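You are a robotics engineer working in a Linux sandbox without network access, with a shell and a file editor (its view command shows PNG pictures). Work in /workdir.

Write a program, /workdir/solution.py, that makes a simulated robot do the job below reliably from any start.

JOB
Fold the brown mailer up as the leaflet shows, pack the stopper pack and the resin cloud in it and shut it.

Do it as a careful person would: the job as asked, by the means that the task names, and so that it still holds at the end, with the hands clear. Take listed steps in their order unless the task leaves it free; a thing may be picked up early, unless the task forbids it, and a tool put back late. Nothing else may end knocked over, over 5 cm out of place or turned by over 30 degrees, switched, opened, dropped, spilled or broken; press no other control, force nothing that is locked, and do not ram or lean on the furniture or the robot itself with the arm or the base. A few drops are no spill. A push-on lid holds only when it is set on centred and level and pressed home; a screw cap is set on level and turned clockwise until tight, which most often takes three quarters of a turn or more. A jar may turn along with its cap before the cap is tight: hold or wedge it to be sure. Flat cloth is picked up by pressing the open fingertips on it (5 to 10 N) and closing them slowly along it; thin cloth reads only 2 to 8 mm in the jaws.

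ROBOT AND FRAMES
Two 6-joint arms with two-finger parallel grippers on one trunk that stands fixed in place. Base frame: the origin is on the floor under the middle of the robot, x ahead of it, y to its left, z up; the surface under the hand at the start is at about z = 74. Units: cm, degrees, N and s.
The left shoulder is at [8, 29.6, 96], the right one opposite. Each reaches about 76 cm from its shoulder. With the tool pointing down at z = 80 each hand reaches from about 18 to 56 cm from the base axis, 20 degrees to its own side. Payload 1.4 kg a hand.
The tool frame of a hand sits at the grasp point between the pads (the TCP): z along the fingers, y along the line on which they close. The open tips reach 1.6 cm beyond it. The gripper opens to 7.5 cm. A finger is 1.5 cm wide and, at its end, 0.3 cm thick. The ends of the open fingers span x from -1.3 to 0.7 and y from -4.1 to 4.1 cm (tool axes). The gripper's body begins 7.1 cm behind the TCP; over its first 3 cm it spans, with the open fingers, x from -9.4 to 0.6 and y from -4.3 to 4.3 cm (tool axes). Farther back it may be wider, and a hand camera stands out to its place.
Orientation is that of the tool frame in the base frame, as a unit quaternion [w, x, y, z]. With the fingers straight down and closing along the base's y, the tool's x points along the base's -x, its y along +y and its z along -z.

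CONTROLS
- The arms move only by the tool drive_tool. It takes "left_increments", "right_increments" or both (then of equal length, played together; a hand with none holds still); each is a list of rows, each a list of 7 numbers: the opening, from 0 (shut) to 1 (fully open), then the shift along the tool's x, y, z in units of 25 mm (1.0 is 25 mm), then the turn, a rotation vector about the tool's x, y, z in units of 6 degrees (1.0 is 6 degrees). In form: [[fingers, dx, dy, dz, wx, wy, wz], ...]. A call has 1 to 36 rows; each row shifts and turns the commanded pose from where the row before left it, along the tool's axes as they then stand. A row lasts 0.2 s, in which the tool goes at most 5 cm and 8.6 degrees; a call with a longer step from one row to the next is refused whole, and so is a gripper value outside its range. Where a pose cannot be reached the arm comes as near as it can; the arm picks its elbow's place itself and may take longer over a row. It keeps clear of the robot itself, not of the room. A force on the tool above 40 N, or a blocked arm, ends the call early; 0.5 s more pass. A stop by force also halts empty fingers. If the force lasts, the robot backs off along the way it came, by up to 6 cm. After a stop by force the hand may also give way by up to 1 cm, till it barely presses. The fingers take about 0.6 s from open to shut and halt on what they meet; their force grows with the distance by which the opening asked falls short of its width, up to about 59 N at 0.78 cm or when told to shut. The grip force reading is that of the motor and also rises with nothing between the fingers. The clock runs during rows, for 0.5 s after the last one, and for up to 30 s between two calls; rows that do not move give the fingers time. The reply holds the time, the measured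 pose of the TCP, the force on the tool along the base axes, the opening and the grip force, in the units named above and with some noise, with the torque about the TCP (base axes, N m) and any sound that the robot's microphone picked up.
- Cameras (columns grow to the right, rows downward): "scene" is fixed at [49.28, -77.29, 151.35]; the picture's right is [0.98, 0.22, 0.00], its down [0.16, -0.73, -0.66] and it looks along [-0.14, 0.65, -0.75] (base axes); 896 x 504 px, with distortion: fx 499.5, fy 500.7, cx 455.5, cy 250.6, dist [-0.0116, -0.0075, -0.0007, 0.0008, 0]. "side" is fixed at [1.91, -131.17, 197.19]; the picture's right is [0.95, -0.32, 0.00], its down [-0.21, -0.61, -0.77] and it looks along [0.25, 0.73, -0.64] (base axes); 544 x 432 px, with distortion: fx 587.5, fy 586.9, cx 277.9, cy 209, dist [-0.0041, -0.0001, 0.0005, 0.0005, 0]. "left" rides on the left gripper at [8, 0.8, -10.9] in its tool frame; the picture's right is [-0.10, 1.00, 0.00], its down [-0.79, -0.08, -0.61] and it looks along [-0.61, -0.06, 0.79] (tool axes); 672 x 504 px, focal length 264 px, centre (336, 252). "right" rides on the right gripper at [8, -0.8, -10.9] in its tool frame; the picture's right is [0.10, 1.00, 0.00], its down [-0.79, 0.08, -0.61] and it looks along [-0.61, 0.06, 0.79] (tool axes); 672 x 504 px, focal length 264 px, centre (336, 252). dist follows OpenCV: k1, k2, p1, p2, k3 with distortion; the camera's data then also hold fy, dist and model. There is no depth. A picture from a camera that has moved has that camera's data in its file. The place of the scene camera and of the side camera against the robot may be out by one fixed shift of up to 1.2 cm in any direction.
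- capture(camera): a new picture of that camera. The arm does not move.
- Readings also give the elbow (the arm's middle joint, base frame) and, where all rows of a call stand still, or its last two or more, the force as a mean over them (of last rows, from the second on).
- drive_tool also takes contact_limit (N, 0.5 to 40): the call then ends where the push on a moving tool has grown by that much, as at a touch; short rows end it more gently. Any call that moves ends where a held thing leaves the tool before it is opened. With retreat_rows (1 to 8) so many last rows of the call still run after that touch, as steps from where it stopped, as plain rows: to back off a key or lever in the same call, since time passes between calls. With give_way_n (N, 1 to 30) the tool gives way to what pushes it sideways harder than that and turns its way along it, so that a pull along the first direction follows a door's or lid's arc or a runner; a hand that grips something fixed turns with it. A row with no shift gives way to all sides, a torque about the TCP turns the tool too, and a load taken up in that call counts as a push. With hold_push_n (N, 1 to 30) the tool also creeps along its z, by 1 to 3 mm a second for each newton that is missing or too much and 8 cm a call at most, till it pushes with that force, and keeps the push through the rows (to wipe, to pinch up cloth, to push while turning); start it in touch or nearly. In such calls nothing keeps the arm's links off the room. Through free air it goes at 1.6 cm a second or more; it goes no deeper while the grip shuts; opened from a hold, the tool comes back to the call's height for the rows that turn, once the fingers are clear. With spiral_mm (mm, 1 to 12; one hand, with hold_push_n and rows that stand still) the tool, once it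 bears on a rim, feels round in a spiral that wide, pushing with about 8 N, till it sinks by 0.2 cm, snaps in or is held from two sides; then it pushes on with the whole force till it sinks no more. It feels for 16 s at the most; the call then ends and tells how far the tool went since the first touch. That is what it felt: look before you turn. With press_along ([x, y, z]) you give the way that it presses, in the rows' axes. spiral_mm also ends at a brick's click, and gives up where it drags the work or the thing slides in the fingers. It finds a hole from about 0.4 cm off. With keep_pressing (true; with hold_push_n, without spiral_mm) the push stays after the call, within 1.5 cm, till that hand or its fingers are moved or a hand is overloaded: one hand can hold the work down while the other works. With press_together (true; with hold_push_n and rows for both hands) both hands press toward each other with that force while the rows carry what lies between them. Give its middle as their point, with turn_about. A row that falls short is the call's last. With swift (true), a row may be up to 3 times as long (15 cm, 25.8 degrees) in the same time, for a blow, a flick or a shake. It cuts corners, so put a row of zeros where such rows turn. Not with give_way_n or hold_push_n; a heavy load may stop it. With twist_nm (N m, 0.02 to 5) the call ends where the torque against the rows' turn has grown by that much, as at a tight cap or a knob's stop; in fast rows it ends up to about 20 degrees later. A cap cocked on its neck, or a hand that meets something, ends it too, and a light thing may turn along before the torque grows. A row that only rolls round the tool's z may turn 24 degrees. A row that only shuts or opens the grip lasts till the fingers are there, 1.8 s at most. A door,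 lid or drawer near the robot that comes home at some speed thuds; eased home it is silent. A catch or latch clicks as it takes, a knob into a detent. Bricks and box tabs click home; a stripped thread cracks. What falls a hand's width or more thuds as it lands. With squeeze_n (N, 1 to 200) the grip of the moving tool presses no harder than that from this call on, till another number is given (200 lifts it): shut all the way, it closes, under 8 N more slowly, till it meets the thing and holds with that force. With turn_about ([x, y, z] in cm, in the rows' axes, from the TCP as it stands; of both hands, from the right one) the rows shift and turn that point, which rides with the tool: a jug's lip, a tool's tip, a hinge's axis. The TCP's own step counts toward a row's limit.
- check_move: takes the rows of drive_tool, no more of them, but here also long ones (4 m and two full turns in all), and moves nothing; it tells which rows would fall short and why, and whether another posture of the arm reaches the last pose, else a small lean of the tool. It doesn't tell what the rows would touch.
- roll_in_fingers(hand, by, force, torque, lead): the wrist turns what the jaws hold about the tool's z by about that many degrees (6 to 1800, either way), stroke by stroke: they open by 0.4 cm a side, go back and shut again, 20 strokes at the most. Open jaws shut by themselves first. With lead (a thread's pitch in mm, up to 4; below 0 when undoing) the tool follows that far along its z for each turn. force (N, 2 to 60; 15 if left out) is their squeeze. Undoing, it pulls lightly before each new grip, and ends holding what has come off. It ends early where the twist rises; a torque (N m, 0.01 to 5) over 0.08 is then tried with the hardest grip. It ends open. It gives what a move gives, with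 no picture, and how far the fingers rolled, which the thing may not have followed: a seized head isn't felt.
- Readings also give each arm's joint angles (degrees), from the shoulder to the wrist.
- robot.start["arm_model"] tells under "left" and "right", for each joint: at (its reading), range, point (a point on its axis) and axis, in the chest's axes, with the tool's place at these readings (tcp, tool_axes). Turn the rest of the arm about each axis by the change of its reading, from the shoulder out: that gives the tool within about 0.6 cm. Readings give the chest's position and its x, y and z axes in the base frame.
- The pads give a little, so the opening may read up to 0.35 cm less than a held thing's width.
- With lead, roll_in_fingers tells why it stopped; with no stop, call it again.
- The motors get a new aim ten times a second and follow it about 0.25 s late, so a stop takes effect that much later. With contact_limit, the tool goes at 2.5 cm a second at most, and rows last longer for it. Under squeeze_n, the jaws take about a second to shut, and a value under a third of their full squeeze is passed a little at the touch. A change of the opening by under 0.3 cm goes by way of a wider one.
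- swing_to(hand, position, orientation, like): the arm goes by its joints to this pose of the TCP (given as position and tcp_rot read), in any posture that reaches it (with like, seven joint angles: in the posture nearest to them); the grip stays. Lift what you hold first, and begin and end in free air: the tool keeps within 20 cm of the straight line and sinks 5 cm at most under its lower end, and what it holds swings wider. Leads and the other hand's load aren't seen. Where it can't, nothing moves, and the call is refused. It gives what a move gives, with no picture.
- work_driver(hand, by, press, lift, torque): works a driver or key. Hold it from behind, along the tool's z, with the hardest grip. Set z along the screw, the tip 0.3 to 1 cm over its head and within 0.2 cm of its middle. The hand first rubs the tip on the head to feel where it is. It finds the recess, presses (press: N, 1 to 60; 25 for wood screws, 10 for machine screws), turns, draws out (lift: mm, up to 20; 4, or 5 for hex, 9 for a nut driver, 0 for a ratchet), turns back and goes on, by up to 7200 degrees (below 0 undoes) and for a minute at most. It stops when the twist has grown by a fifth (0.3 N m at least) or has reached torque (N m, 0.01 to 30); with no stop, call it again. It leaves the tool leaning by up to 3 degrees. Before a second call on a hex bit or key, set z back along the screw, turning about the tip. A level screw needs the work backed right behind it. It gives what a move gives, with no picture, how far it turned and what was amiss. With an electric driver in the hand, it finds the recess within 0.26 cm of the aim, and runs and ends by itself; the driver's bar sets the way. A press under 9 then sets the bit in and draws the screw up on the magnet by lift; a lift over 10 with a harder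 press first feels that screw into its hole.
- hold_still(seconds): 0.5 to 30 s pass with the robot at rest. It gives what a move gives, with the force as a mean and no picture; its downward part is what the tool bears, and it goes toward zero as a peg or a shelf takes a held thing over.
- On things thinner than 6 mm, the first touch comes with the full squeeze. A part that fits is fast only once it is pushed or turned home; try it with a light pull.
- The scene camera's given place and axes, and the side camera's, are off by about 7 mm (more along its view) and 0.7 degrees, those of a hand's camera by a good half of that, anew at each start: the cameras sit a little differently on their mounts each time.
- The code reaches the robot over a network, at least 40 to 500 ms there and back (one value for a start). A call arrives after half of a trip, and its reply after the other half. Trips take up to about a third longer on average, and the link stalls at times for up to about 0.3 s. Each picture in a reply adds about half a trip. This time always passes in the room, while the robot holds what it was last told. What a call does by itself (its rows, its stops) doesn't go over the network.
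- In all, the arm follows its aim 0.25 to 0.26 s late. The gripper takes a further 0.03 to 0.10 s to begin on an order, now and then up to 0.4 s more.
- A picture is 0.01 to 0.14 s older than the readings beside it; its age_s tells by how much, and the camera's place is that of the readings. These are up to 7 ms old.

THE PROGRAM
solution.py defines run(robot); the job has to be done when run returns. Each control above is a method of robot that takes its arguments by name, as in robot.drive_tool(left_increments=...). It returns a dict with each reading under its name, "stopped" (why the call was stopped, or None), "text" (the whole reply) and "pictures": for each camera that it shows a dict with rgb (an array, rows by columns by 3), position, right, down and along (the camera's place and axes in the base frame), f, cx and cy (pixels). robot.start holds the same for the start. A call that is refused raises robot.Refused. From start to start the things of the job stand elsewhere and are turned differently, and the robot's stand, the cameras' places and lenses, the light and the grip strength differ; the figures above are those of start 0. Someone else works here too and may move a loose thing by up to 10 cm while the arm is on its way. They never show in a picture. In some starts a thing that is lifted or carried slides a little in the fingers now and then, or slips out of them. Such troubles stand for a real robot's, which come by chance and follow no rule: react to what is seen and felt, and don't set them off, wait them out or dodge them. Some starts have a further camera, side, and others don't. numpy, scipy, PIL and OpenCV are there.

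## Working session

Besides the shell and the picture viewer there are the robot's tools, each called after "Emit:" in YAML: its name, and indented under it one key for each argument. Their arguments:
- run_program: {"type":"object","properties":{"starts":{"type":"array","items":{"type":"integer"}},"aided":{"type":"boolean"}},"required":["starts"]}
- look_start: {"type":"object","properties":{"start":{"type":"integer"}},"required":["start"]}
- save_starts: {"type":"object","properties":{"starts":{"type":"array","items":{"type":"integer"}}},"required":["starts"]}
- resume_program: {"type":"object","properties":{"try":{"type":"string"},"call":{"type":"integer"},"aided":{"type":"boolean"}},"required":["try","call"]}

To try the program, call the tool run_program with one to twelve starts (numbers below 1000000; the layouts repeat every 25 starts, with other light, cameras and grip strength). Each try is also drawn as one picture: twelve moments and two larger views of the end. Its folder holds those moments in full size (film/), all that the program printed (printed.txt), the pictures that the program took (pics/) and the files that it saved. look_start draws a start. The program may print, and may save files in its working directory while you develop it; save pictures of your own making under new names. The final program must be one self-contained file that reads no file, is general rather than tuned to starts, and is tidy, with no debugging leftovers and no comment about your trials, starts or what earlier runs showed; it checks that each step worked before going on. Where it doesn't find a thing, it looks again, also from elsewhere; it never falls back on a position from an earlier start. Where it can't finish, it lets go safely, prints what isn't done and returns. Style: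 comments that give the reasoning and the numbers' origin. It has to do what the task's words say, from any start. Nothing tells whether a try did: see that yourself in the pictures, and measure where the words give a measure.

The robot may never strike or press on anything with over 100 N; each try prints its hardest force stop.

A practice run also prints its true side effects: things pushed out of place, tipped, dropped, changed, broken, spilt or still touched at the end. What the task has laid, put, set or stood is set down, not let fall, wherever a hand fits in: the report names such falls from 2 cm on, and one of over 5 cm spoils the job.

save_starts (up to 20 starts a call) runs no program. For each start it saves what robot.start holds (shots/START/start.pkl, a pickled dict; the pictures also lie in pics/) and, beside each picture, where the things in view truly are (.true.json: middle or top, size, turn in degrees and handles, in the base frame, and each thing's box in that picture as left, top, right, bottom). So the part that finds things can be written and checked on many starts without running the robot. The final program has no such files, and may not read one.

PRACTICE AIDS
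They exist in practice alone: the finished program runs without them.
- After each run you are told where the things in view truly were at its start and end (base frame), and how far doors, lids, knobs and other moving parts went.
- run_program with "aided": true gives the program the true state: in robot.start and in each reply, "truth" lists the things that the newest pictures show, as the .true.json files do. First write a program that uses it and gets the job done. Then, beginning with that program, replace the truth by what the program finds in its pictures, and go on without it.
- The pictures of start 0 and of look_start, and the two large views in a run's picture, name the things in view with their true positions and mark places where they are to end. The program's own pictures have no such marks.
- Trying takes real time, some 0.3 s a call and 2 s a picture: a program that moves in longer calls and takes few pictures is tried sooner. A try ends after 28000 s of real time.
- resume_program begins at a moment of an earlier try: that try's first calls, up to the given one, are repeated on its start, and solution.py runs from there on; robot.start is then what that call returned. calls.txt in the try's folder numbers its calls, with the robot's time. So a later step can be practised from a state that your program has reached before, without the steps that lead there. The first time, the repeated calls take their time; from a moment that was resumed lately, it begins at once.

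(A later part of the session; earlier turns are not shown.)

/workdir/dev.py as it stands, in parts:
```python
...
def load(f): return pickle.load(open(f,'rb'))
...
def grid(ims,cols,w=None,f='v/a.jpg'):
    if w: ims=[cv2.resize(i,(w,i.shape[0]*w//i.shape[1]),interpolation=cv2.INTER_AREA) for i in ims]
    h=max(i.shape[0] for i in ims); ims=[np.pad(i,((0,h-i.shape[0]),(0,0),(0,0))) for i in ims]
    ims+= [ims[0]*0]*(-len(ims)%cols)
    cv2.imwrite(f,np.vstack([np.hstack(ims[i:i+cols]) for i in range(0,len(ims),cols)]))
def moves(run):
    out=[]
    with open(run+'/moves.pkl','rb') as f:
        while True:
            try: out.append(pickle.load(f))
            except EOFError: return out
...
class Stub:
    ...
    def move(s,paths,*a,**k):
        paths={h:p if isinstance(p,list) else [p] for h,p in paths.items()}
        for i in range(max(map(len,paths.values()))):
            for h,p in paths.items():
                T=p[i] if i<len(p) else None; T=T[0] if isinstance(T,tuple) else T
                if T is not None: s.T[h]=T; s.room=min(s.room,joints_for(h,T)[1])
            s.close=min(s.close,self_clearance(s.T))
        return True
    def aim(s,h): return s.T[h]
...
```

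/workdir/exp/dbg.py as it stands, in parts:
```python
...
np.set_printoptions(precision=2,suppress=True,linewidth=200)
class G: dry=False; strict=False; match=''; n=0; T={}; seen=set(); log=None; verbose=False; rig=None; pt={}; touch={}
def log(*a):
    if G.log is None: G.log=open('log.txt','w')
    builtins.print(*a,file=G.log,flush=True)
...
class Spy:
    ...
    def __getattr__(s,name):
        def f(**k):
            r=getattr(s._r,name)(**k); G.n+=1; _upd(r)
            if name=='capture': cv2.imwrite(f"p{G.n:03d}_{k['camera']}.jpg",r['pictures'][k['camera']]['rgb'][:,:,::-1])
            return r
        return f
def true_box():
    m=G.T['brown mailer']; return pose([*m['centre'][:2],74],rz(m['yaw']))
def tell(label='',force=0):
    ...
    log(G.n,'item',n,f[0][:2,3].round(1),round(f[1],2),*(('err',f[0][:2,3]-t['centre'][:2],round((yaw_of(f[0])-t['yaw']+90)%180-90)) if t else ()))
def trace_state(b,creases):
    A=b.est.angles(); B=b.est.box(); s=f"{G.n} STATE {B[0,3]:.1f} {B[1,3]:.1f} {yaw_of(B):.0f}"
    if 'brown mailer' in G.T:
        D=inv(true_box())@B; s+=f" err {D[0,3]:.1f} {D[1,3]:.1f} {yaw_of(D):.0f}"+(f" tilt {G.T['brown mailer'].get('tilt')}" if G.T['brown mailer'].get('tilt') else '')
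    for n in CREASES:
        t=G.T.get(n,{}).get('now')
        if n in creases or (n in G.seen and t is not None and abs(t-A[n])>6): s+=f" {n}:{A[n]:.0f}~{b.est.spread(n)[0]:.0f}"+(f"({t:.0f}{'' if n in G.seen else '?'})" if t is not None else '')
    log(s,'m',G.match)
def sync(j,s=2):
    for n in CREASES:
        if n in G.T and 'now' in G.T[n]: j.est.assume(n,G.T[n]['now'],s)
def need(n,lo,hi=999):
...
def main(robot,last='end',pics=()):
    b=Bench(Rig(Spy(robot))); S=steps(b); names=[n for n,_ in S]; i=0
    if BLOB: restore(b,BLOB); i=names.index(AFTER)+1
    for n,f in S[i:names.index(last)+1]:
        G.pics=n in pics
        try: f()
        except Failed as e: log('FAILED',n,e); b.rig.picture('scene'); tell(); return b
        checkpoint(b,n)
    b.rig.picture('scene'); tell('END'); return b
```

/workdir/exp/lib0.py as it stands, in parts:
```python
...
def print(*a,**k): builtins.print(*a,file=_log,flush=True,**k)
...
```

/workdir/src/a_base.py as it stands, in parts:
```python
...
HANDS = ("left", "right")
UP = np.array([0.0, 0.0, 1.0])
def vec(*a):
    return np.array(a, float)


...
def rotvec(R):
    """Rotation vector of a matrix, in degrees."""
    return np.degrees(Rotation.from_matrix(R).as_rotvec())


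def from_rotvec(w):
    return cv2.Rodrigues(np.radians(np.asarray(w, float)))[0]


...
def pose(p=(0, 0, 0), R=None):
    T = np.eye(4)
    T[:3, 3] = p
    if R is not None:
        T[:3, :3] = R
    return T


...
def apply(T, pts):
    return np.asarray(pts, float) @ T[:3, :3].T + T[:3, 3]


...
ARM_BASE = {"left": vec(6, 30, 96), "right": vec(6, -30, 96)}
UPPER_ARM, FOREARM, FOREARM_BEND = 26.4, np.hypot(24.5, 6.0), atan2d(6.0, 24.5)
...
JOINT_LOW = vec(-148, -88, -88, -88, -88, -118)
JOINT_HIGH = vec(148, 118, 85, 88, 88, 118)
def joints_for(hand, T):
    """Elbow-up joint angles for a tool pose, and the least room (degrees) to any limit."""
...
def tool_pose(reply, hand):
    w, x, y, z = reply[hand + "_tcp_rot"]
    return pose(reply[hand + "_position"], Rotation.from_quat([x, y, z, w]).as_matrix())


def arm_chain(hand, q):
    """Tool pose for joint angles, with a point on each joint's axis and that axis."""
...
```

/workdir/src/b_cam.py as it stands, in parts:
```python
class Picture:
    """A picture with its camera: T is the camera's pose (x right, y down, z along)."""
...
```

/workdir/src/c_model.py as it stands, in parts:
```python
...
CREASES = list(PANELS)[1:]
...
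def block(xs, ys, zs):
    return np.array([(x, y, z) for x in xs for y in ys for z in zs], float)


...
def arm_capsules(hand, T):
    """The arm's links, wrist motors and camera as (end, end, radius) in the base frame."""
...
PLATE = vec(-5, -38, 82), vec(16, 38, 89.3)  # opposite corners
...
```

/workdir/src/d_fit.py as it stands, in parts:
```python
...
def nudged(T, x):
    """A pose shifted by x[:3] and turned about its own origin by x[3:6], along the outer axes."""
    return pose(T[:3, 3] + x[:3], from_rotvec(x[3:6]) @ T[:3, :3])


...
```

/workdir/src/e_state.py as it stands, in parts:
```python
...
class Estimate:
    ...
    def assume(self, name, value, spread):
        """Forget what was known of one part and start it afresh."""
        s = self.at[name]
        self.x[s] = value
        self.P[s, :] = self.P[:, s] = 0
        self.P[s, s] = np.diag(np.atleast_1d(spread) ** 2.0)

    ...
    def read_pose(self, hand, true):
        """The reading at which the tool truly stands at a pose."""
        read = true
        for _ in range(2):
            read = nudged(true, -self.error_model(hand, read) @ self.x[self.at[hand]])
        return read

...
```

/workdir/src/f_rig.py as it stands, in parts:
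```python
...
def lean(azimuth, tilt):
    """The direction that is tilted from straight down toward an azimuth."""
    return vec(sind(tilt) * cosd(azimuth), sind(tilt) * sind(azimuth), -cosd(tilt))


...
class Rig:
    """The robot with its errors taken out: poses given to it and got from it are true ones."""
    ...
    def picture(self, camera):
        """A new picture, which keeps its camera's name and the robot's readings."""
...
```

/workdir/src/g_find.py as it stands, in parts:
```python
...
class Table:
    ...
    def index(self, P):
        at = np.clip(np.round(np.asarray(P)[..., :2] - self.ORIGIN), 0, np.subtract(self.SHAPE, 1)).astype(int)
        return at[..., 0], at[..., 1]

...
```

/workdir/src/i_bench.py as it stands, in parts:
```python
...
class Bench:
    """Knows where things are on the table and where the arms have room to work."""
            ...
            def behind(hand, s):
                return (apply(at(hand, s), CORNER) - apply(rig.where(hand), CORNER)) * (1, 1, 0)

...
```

```bash
cd /workdir && python3 - <<'E'
from dev import *
for s in (0,1,2):
    st=load(f'shots/{s}/start.pkl'); print([j['range'] for j in st['arm_model']['left']['joints']] if 'joints' in st['arm_model']['left'] else st['arm_model']['left'].keys())
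T=json.load(open(glob.glob('shots/0/pics/*scene.true.json')[0]))
for t in (T if isinstance(T,list) else T['things']):
    if 'now' not in t: print({k:v for k,v in t.items() if k!='box'})
grid([cv2.imread('runs/060_start0/p011_scene.jpg') if 0 else cv2.imread(sorted(glob.glob('runs/060_start0/p*_scene.jpg'))[2]),cv2.resize(cv2.imread('runs/060_start0/map.png'),None,fx=4,fy=4,interpolation=0),cv2.imread(sorted(glob.glob('runs/060_start19/p*_scene.jpg'))[2]),cv2.resize(cv2.imread('runs/060_start19/map.png'),None,fx=4,fy=4,interpolation=0)],2,760)
E
./lg 60/19
```

```text
dict_keys(['at', 'range', 'point', 'axis', 'slides', 'tcp', 'tool_axes'])
dict_keys(['at', 'range', 'point', 'axis', 'slides', 'tcp', 'tool_axes'])
dict_keys(['at', 'range', 'point', 'axis', 'slides', 'tcp', 'tool_axes'])
{'name': 'brown mailer', 'centre': [44.7, 9.5, 74.1], 'size': [17.6, 10.3, 0.3], 'yaw': -96.0, 'tilt': 0, 'foot_top_z': [74.0, 74.3]}
{'name': 'stopper pack', 'centre': [35.6, -30.9, 75.0], 'size': [8.0, 4.5, 2.0], 'yaw': 92.0, 'tilt': 0, 'foot_top_z': [74.0, 76.0]}
{'name': 'brown mailer inside', 'top': [45.1, 9.5, 74.3], 'size': [13.2, 7.6], 'yaw': -96.0}
{'name': 'resin cloud', 'centre': [40.2, 46.5, 74.9], 'size': [8.2, 4.8, 1.8], 'yaw': -17.0, 'tilt': 0, 'foot_top_z': [74.0, 75.8]}
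#### 060_start19
SURVEY edge 46 38 [6, 3] [0 0.06] [0.01 0.06] [0.05 0.1 ]
35 42.1 30.2 -3 err -0.9 1.0 1 m 288/308
35 item stopper pack [64.9 15.9] 0 err [-0.56 1.52] 1
35 item resin cloud [18.1 53.3] 0 err [-1.64 0.64] 3
@survey 35 t=47
spot [42 30 -3] -> [42 30 -3] 18 18
spot [42 30 -3] -> [48 22 -65] 11 -127
spot [42 30 -3] -> [44 20 -55] 7 -127
spot [42 30 -3] -> [42 22 -80] 12 -245
spot [42 30 -3] -> [48 20 -80] 17 -140
grip stopper pack ((8.30794582764922), 'left', 180, 50)
38 item stopper pack [67.8 15.2] 0.03 err [-1.17 1.76] 2
grip stopper pack ((-7.376931595952016), 'left', 180, 50)
40 item stopper pack [70.6 14.4] 0.02 err [0.08 1.37] 3
grip stopper pack ((-22.35990450941044), 'left', 180, 50)
42 item stopper pack [70.7 14.1] 0.03 err [0.2 1.1] 3
grip stopper pack (18, 'left', 180, 35)
48 item stopper pack [60.8 16.6] 0.02 err [-0.5 1.09] 2
59 item stopper pack [64.5 14.5] 0.08 err [-1.55 1.69] 2
grip resin cloud ((-21.599999809265135), 'left', 0, 35)
grip resin cloud ((-3.2), 'left', 0, 20)
62 item resin cloud [18.2 53.6] 0.08 err [-1.52 0.85] 0
!! close 65 -1.8
65 >> left hand out of reach, approached as far as the arm can: row 6 (row 6: the arm would meet the robot's body; short by 0.5 cm and 0.0 degrees)
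FAILED clear a move ended early: out of reach
TRUE [42.9, 29.2, 74.2] -4.0 0
```

View /workdir/v/a.jpg

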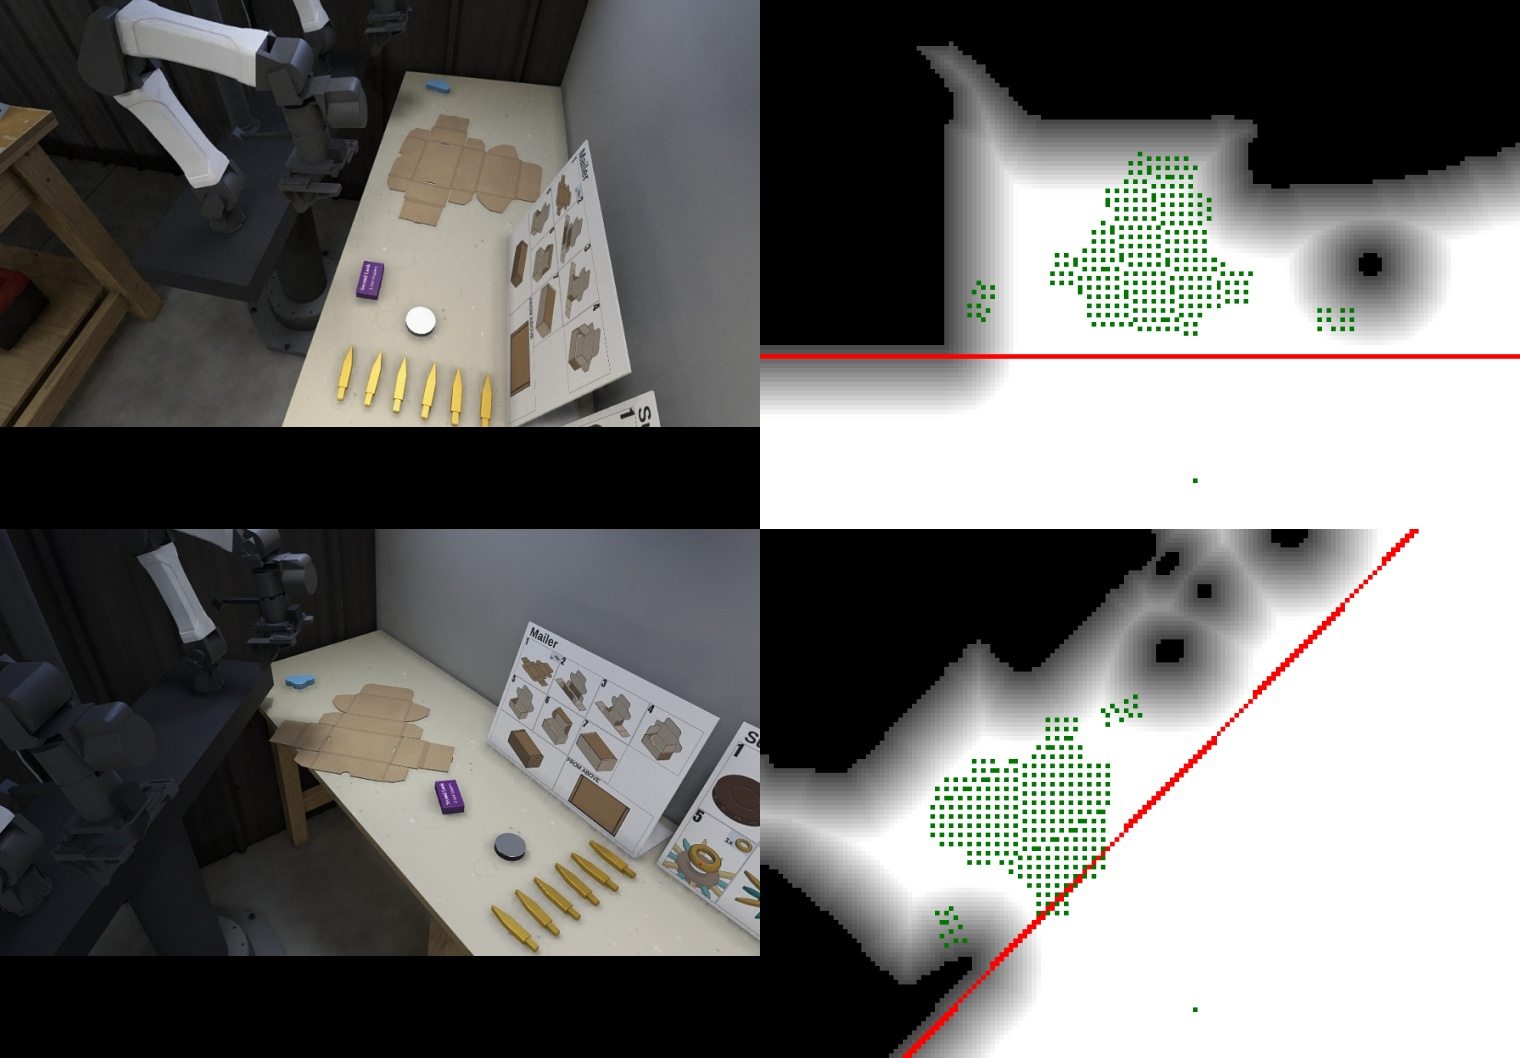

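```bash
cd /workdir && python3 - <<'E'
from dev import *
for s in (0,1,2):
    st=load(f'shots/{s}/start.pkl'); print(st['arm_model']['left']['range'])
for d in sorted(glob.glob('runs/0[2-6]*')):
    try: M=moves(d)
    except Exception as e: continue
    for h in HANDS:
        Q=np.array([r[h+'_joint angles'] for n,c,r in M]); 
        if Q[:,4].max()>84: 
            n,c,r=M[Q[:,4].argmax()]; print(d,h,n,Q[Q[:,4].argmax()],joints_for(h,tool_pose(r,h))[0].round(1),joints_for(h,c[h])[0].round(1),np.round(r[h+'_force']))
for n,c,r in moves('runs/060_start0'):
    if n in (144,169,180,204): h='left'; print(n,r[h+'_joint angles'],joints_for(h,tool_pose(r,h))[0].round(1),joints_for(h,c[h])[0].round(1),np.round(r[h+'_force']))
E
```

```text
[[-148.0, 173.0], [-88.0, 118.0], [0.0, 0.0], [2.0, 175.0], [-88.0, 88.0], [2.0, 178.0], [-118.0, 118.0]]
[[-148.0, 173.0], [-88.0, 118.0], [0.0, 0.0], [2.0, 175.0], [-88.0, 88.0], [2.0, 178.0], [-118.0, 118.0]]
[[-148.0, 173.0], [-88.0, 118.0], [0.0, 0.0], [2.0, 175.0], [-88.0, 88.0], [2.0, 178.0], [-118.0, 118.0]]
runs/021_start4 left 50 [ 35.3  78.    0.   38.1  92.7  49.2 -44.9] [-35.3  78.1 -51.9  92.8 -40.8  44.9] [-32.6  96.1 -76.2 114.3 -40.6  58.5] [ 6. -5. 22.]
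runs/030_start4 left 122 [ 38.9  74.7   0.   41.5  87.2  61.9 -40.1] [-38.9  74.7 -48.5  87.2 -28.   40. ] [-38.6  76.5 -48.8  84.  -25.5  41.8] [ 1. -1. 18.]
runs/032_start15 left 70 [ 21.4  69.6   0.   57.   88.9  59.8 -55.5] [-21.4  69.6 -33.1  89.  -30.2  55.5] [-21.3  71.1 -34.1  84.8 -27.3  58.1] [-4. -1. 12.]
runs/033_start15 left 107 [-18.7  66.    0.   56.7  87.7  37.3 -51. ] [ 18.7  66.1 -33.5  87.9 -52.7  51.2] [ 18.4  73.7 -38.4  87.4 -55.8  49.9] [ 1.  0. -0.]
runs/051_start15 right 365 [ 26.   54.9   0.   21.1  87.   58.9 -60.8] [ 26.   55.4 -70.   87.6  31.  -60.7] [ 30.3  56.6 -62.5  77.1  28.9 -55.9] [2. 1. 1.]
runs/060_start0 left 216 [ 18.5  69.3   0.   61.4  86.   51.5 -51.6] [-18.5  69.3 -28.6  86.  -38.5  51.7] [-15.4  69.8 -48.7 109.1 -35.7  54.7] [-6. -2.  1.]
144 [20.2, 71.1, 0.0, 57.1, 85.6, 51.6, -50.6] [-20.2  71.1 -32.7  85.5 -38.3  50.6] [-20.2  73.4 -32.6  84.3 -33.2  60. ] [-9.  2.  4.]
169 [18.9, 70.2, 0.0, 61.1, 85.8, 53.4, -53.4] [-19.   70.2 -28.9  85.8 -36.6  53.4] [-19.3  72.1 -30.2  81.6 -34.5  57.1] [-26.   6.  25.]
180 [18.7, 70.6, 0.0, 58.2, 85.7, 53.1, -50.4] [-18.7  70.8 -32.1  85.9 -36.9  50.4] [-18.8  72.9 -31.5  83.3 -33.5  59.2] [ 4. -2.  1.]
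204 [19.5, 70.0, 0.0, 62.6, 85.7, 52.4, -53.2] [-19.5  70.  -27.4  85.6 -37.6  53.2] [-19.4  71.3 -28.4  80.4 -34.6  56.7] [-2. -1. 18.]
```

```bash
cd /workdir && cp -r src src_v2 && cat > ed.py <<'E'
def sub(f,*pairs):
    f='/workdir/'+(f if '/' in f else 'src/'+[n for n in __import__('os').listdir('/workdir/src') if n.startswith(f+'_')][0]); s=open(f).read()
    for a,b in zip(pairs[::2],pairs[1::2]):
        if isinstance(a,tuple):
            assert s.count(a[0])==1,(f,a[0],s.count(a[0])); i=s.index(a[0]); j=s.index(a[1],i+1) if a[1] else len(s); s=s[:i]+b+s[j:]
        else:
            assert s.count(a)==1,(f,a,s.count(a)); s=s.replace(a,b)
    open(f,'w').write(s)
E
python3 - <<'E'
from ed import sub
sub('a','''JOINT_STIFFNESS =''','''def within_reach(hand, T, margin):
    """The nearest pose that leaves the joints a margin; the fingertips' place counts more than the lean."""
    q, room = joints_for(hand, T)
    if room >= margin:
        return T
    low, high = JOINT_LOW + margin, JOINT_HIGH - margin
    low[2] = FOREARM_BEND - 80 + margin  # the elbow stays bent

    def error(q):
        return pose_change(T @ pose(TIP), arm_chain(hand, q)[0] @ pose(TIP)) * (1, 1, 1, 0.06, 0.06, 0.06)

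    return arm_chain(hand, least_squares(error, np.clip(q, low, high), bounds=(low, high), max_nfev=12).x)[0]


JOINT_STIFFNESS =''','''UP = np.array([0.0, 0.0, 1.0])
''','''UP = np.array([0.0, 0.0, 1.0])
TIP = 1.6 * UP  # the middle of the fingertips in the tool frame
''','''def wrap(a):''','''def nudged(T, x):
    """A pose shifted by x[:3] and turned about its own origin by x[3:6], along the outer axes."""
    return pose(T[:3, 3] + x[:3], from_rotvec(x[3:6]) @ T[:3, :3])


def pose_change(A, B):
    return np.concatenate([B[:3, 3] - A[:3, 3], rotvec(B[:3, :3] @ A[:3, :3].T)])


def wrap(a):''')
sub('d',('def nudged(T, x):','def fit_edges'),'')
sub('f','TIP = vec(0, 0, 1.6)\n','',
'''        self.tints = {}
''','''        self.tints = {}
        self.adrift = set()  # hands whose command the robot has reset to a pose not known exactly
''',
'''                    B, b = A if B is None else self.est.read_pose(h, B), a if b is None else b
''','''                    B = A if B is None else within_reach(h, self.est.read_pose(h, B), 1)
                    b = a if b is None else b
''',
'''                if h + " hand" in text:
                    self.command[h] = tool_pose(self.reply, h)
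''','''            for h in HANDS:
                if self.reply["stopped"] or h + " hand" in text:
                    self.command[h] = tool_pose(self.reply, h)
                    self.adrift.add(h)
''',
'''    def wait(self, seconds):''','''    def regain(self, hand):
        """In free air a hand rests within 3 mm of its command, which is thus known again."""
        if hand in self.adrift:
            self.adrift.remove(hand)
            meant, self.command[hand] = self.aim(hand), tool_pose(self.reply, hand)
            self.move({hand: meant})

    def wait(self, seconds):''',
'''        pieces = []
''','''        pieces = [(block(*zip(*PLATE)), 1.0)]
''',
'''            if h == pic.camera:
                pic.T = T @ self.est.mount[h]
            else:
                pieces += [(np.vstack([a + r * ball, b + r * ball]), 0.3) for a, b, r in arm_capsules(h, T)]
''','''            links = [(ARM_BASE[h] - 5 * UP, ARM_BASE[h], 4.5)] + arm_capsules(h, T)[:3 if h == pic.camera else None]
            pieces += [(np.vstack([a + r * ball, b + r * ball]), 0.3) for a, b, r in links]
            if h == pic.camera:
                pic.T = T @ self.est.mount[h]
''')
sub('d','''            if P[:, 2].max() > 1.0:
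                hull''','''            ahead, behind = P[P[:, 2] > 1][:, None], P[P[:, 2] <= 1]
            if len(ahead):
                cut = ahead + (behind - ahead) * ((ahead[..., 2] - 1) / (ahead[..., 2] - behind[:, 2]))[..., None]
                P = np.vstack([*ahead, *cut])
                hull''','''width = 2 * margin * pic.f[0] / max(P[:, 2].mean(), 5.0)''','''width = 2 * margin * pic.f[0] / max(np.linalg.norm(P, axis=1).mean(), 5.0)''')
E
cat > exp/look.py <<'E'
# offline: rebuild the survey views of a run from its dumped pictures
from dev import *
class R0:
    def __init__(s,r): s.start=r
def shots(run):
    out=[]
    with open(run+'/shots.pkl','rb') as f:
        while 1:
            try: out.append(pickle.load(f))
            except EOFError: return out
def rig_of(s):
    r=Rig(R0(s['readings'])); r.est.x,r.est.P,r.est.mount,r.tints=s['x'].copy(),s['P'].astype(float),s['mount'],s['tints']; return r
def pic_of(run,s):
    return Picture(s['cam'],{**s['data'],'rgb':cv2.imread(f"{run}/p{s['n']:03d}_{s['cam']}.jpg")[:,:,::-1]},s['readings'])
E
python3 - <<'E'
from ed import sub
sub('exp/dbg.py',"""            if name=='capture': cv2.imwrite(f"p{G.n:03d}_{k['camera']}.jpg",r['pictures'][k['camera']]['rgb'][:,:,::-1])
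""","""            if name=='capture':
                c=k['camera']; d=r['pictures'][c]; e=G.rig.est; cv2.imwrite(f"p{G.n:03d}_{c}.jpg",d['rgb'][:,:,::-1],[cv2.IMWRITE_JPEG_QUALITY,93,cv2.IMWRITE_JPEG_SAMPLING_FACTOR,cv2.IMWRITE_JPEG_SAMPLING_FACTOR_444])
                with open('shots.pkl','ab') as o: pickle.dump(dict(n=G.n,cam=c,data={a:b for a,b in d.items() if a!='rgb'},readings={a:b for a,b in G.rig.reply.items() if a not in('pictures','truth','text')},x=e.x,P=e.P,mount=e.mount,tints=G.rig.tints,truth={n:G.T[n] for n in G.seen},ask=G.ask),o)
                G.ask=None
""","class G: dry=False;","class G: ask=None; sync=False; dry=False;",
"b=Bench(Rig(Spy(robot)));","b=Bench(Rig(Spy(robot))); G.rig=b.rig;",
"""def trace_state(b,creases):
""","""def trace_state(b,creases):
    if G.sync and set(creases)-G.seen:
        seen=set(G.seen); b.rig.picture('scene'); G.seen|=seen
""","""    log(s,'m',G.match)
""","""    log(s,'m',G.match)
    for n in G.seen&set(CREASES) if G.sync else ():
        if abs(G.T[n]['now']-A[n])>3: b.est.assume(n,G.T[n]['now'],2)
""")
E
sed -n 60,200p dev.py
```

```text
        d=(Q@E[:,:3].T+E[:,3]).max(1)-.15
        if n[-1]=='0': continue
        if n[0]=='f': d=np.where(w,9,d)
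        i=d.argmin(); best=min(best,(d[i],n+':'+own[i]),(apply(T,V)[:,2].min(),n+':table'))
    if B is not None:
        W=apply(B,P)
        for k,(a,b,r) in enumerate(arm_capsules(hand,B@T)[2:5]):
            t=np.clip((W-a)@(b-a)/((b-a)@(b-a)),0,1); d=np.linalg.norm(W-a-t[:,None]*(b-a),axis=1)-r; i=d.argmin(); best=min(best,(d[i],f'arm{k}:'+own[i]))
    return round(best[0],1),best[1]
class G: pt={}
def tell(*a): pass
class Stub:
    "records waypoints only"
    def __init__(s,B,ang,T0={}):
        s.est=Estimate(); s.est.assume_box(B,.1,.1); s.robot=s; s.T=dict(T0); s.room=s.close=99; s.gap={h:0 for h in HANDS}
        for n,a in ang.items(): s.est.assume(n,a,1)
        s.reply={'text':'click','stopped':None,'clock':0,**{h+k:0.25 for h in HANDS for k in ('_grip_force','_finger_gap')}}
    def move(s,paths,*a,**k):
        paths={h:p if isinstance(p,list) else [p] for h,p in paths.items()}
        for i in range(max(map(len,paths.values()))):
            for h,p in paths.items():
                T=p[i] if i<len(p) else None; T=T[0] if isinstance(T,tuple) else T
                if T is not None: s.T[h]=T; s.room=min(s.room,joints_for(h,T)[1])
            s.close=min(s.close,self_clearance(s.T))
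        return True
    def aim(s,h): return s.T[h]
    where=aim
    def __getattr__(s,n): return lambda *a,**k:s.reply
def dmap(f,yaws,xs,ys,ang={}):
    print('      '+' | '.join(f'yaw {a}'.ljust(4*len(ys)) for a in yaws)); print('  y   '+' | '.join(''.join(f'{y:4d}' for y in ys) for a in yaws))
    def one(x,y,a):
        r=Stub(pose((x,y,74),rz(a)),ang); f(Folder(r)); return f'{r.room:4.0f}' if r.close>1.5 or r.room<0 else f' c{r.close:<2.0f}'
    for x in xs: print(f'x {x}  '+' | '.join(''.join(one(x,y,a) for y in ys) for a in yaws))
def log(*a): print(*a)
def wmap(work,yaws,xs=(40,44,48,52),ys=(-6,0,6,12,18,24)):
    def one(x,y,a):
        P=[{h:s.pose(h,flat_pose(x,y,a)) for h,s in w.items()} for w in work]
        r=min(joints_for(h,T)[1] for p in P for h,T in p.items()); c=4*min(self_clearance(p) for p in P)
        return f'{max(r,-99):4.0f}' if r<c or c>18 else f'{"c%d"%c:>4}'
    for x in xs: print(f'{x} '+' | '.join(''.join(one(x,y,a) for y in ys) for a in yaws))
```

```bash
cd /workdir && python3 - <<'E'
from dev import *
for run,ns in (('060_start0',(143,168,179,203,214,225,250,263,274,310,324)),('032_start15',(68,82)),('033_start15',(98,)),('021_start4',(28,))):
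  M=moves('runs/'+run); h='left'
  for i,(n,c,r) in enumerate(M):
    if n in ns:
        s=''
        for n_,c,r in M[i-1:i+1]:
            T=tool_pose(r,h); R=T[:3,:3]; F=r[h+'_force']@R; Q=r[h+'_wrist_torque']@R; g=r[h+'_finger_gap']
            s+=f" | {n_} F{F.round()} Qx {Q[0]:.2f} g {g:.2f} tipz {apply(T,[TIP+(0,-g/2,0),TIP+(0,g/2,0)])[:,2]} y {apply(T,TIP)@tool_pose(M[i][2],h)[:3,1]:.2f}"
        print(s)
E
```

```text
 | 142 F[ -5.   3. -12.] Qx 0.51 g 7.44 tipz [73.94 74.47] y 37.08 | 143 F[ -0.  -2. -12.] Qx -0.25 g 5.25 tipz [73.95 74.23] y 36.85
 | 167 F[ -4.   2. -11.] Qx 0.49 g 7.47 tipz [73.95 74.42] y 36.64 | 168 F[ -2.  -2. -14.] Qx -0.32 g 5.33 tipz [73.98 74.25] y 36.43
 | 178 F[  3.  -0. -10.] Qx 0.30 g 7.33 tipz [73.92 74.43] y 37.63 | 179 F[ 2. -1. -6.] Qx -0.15 g 5.14 tipz [73.98 74.26] y 37.47
 | 202 F[ -5.   3. -17.] Qx 0.63 g 7.44 tipz [73.89 74.37] y 36.14 | 203 F[ -2.  -2. -17.] Qx -0.20 g 5.66 tipz [73.9  74.18] y 36.01
 | 213 F[ -5.   3. -18.] Qx 0.74 g 7.29 tipz [73.87 74.33] y 36.24 | 214 F[ -5.  -3. -16.] Qx -0.26 g 5.62 tipz [73.9  74.18] y 36.20
 | 224 F[ -2.   2. -17.] Qx 0.59 g 7.47 tipz [73.86 74.45] y 38.11 | 225 F[ -5.  -1. -14.] Qx -0.22 g 5.48 tipz [73.92 74.22] y 37.84
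 | 249 F[  0.  -1. -10.] Qx -0.25 g 7.29 tipz [74.23 73.87] y 51.72 | 250 F[-0.  0. -9.] Qx 0.25 g 5.14 tipz [74.03 73.89] y 52.01
 | 262 F[ -5.   3. -11.] Qx -0.31 g 7.47 tipz [74.15 73.83] y 50.29 | 263 F[ 3.  0. -8.] Qx 0.27 g 5.11 tipz [74.05 73.91] y 50.62
 | 273 F[ -3.   1. -10.] Qx -0.27 g 7.40 tipz [74.15 73.82] y 49.26 | 274 F[ 4. -0. -8.] Qx 0.20 g 5.07 tipz [74.03 73.91] y 49.57
 | 309 F[ -4.   1. -13.] Qx -0.39 g 7.29 tipz [74.13 73.79] y 51.31 | 310 F[ -3.   4. -11.] Qx -0.06 g 5.55 tipz [73.99 73.83] y 51.63
 | 323 F[ -5.  -0. -17.] Qx -0.49 g 7.47 tipz [74.08 73.73] y 50.03 | 324 F[  2.  -1. -15.] Qx -0.01 g 5.96 tipz [73.92 73.74] y 50.40
 | 67 F[ -3.   3. -19.] Qx 0.69 g 7.43 tipz [73.95 74.24] y 37.47 | 68 F[  1.  -2. -18.] Qx -0.17 g 5.96 tipz [73.95 74.07] y 37.29
 | 81 F[  1.  -5. -15.] Qx -0.63 g 7.22 tipz [74.15 73.63] y 47.12 | 82 F[ -0.  -1. -14.] Qx 0.17 g 6.28 tipz [74.06 73.66] y 47.30
 | 97 F[ -2.   1. -17.] Qx -0.58 g 7.10 tipz [74.14 73.65] y 47.58 | 98 F[ -0.   0. -14.] Qx 0.28 g 6.22 tipz [74.06 73.68] y 47.68
 | 27 F[ -5.   4. -19.] Qx 0.47 g 7.46 tipz [74.1  74.23] y 31.66 | 28 F[ -0.  -3. -19.] Qx -0.52 g 5.98 tipz [74.1  74.21] y 31.44
```

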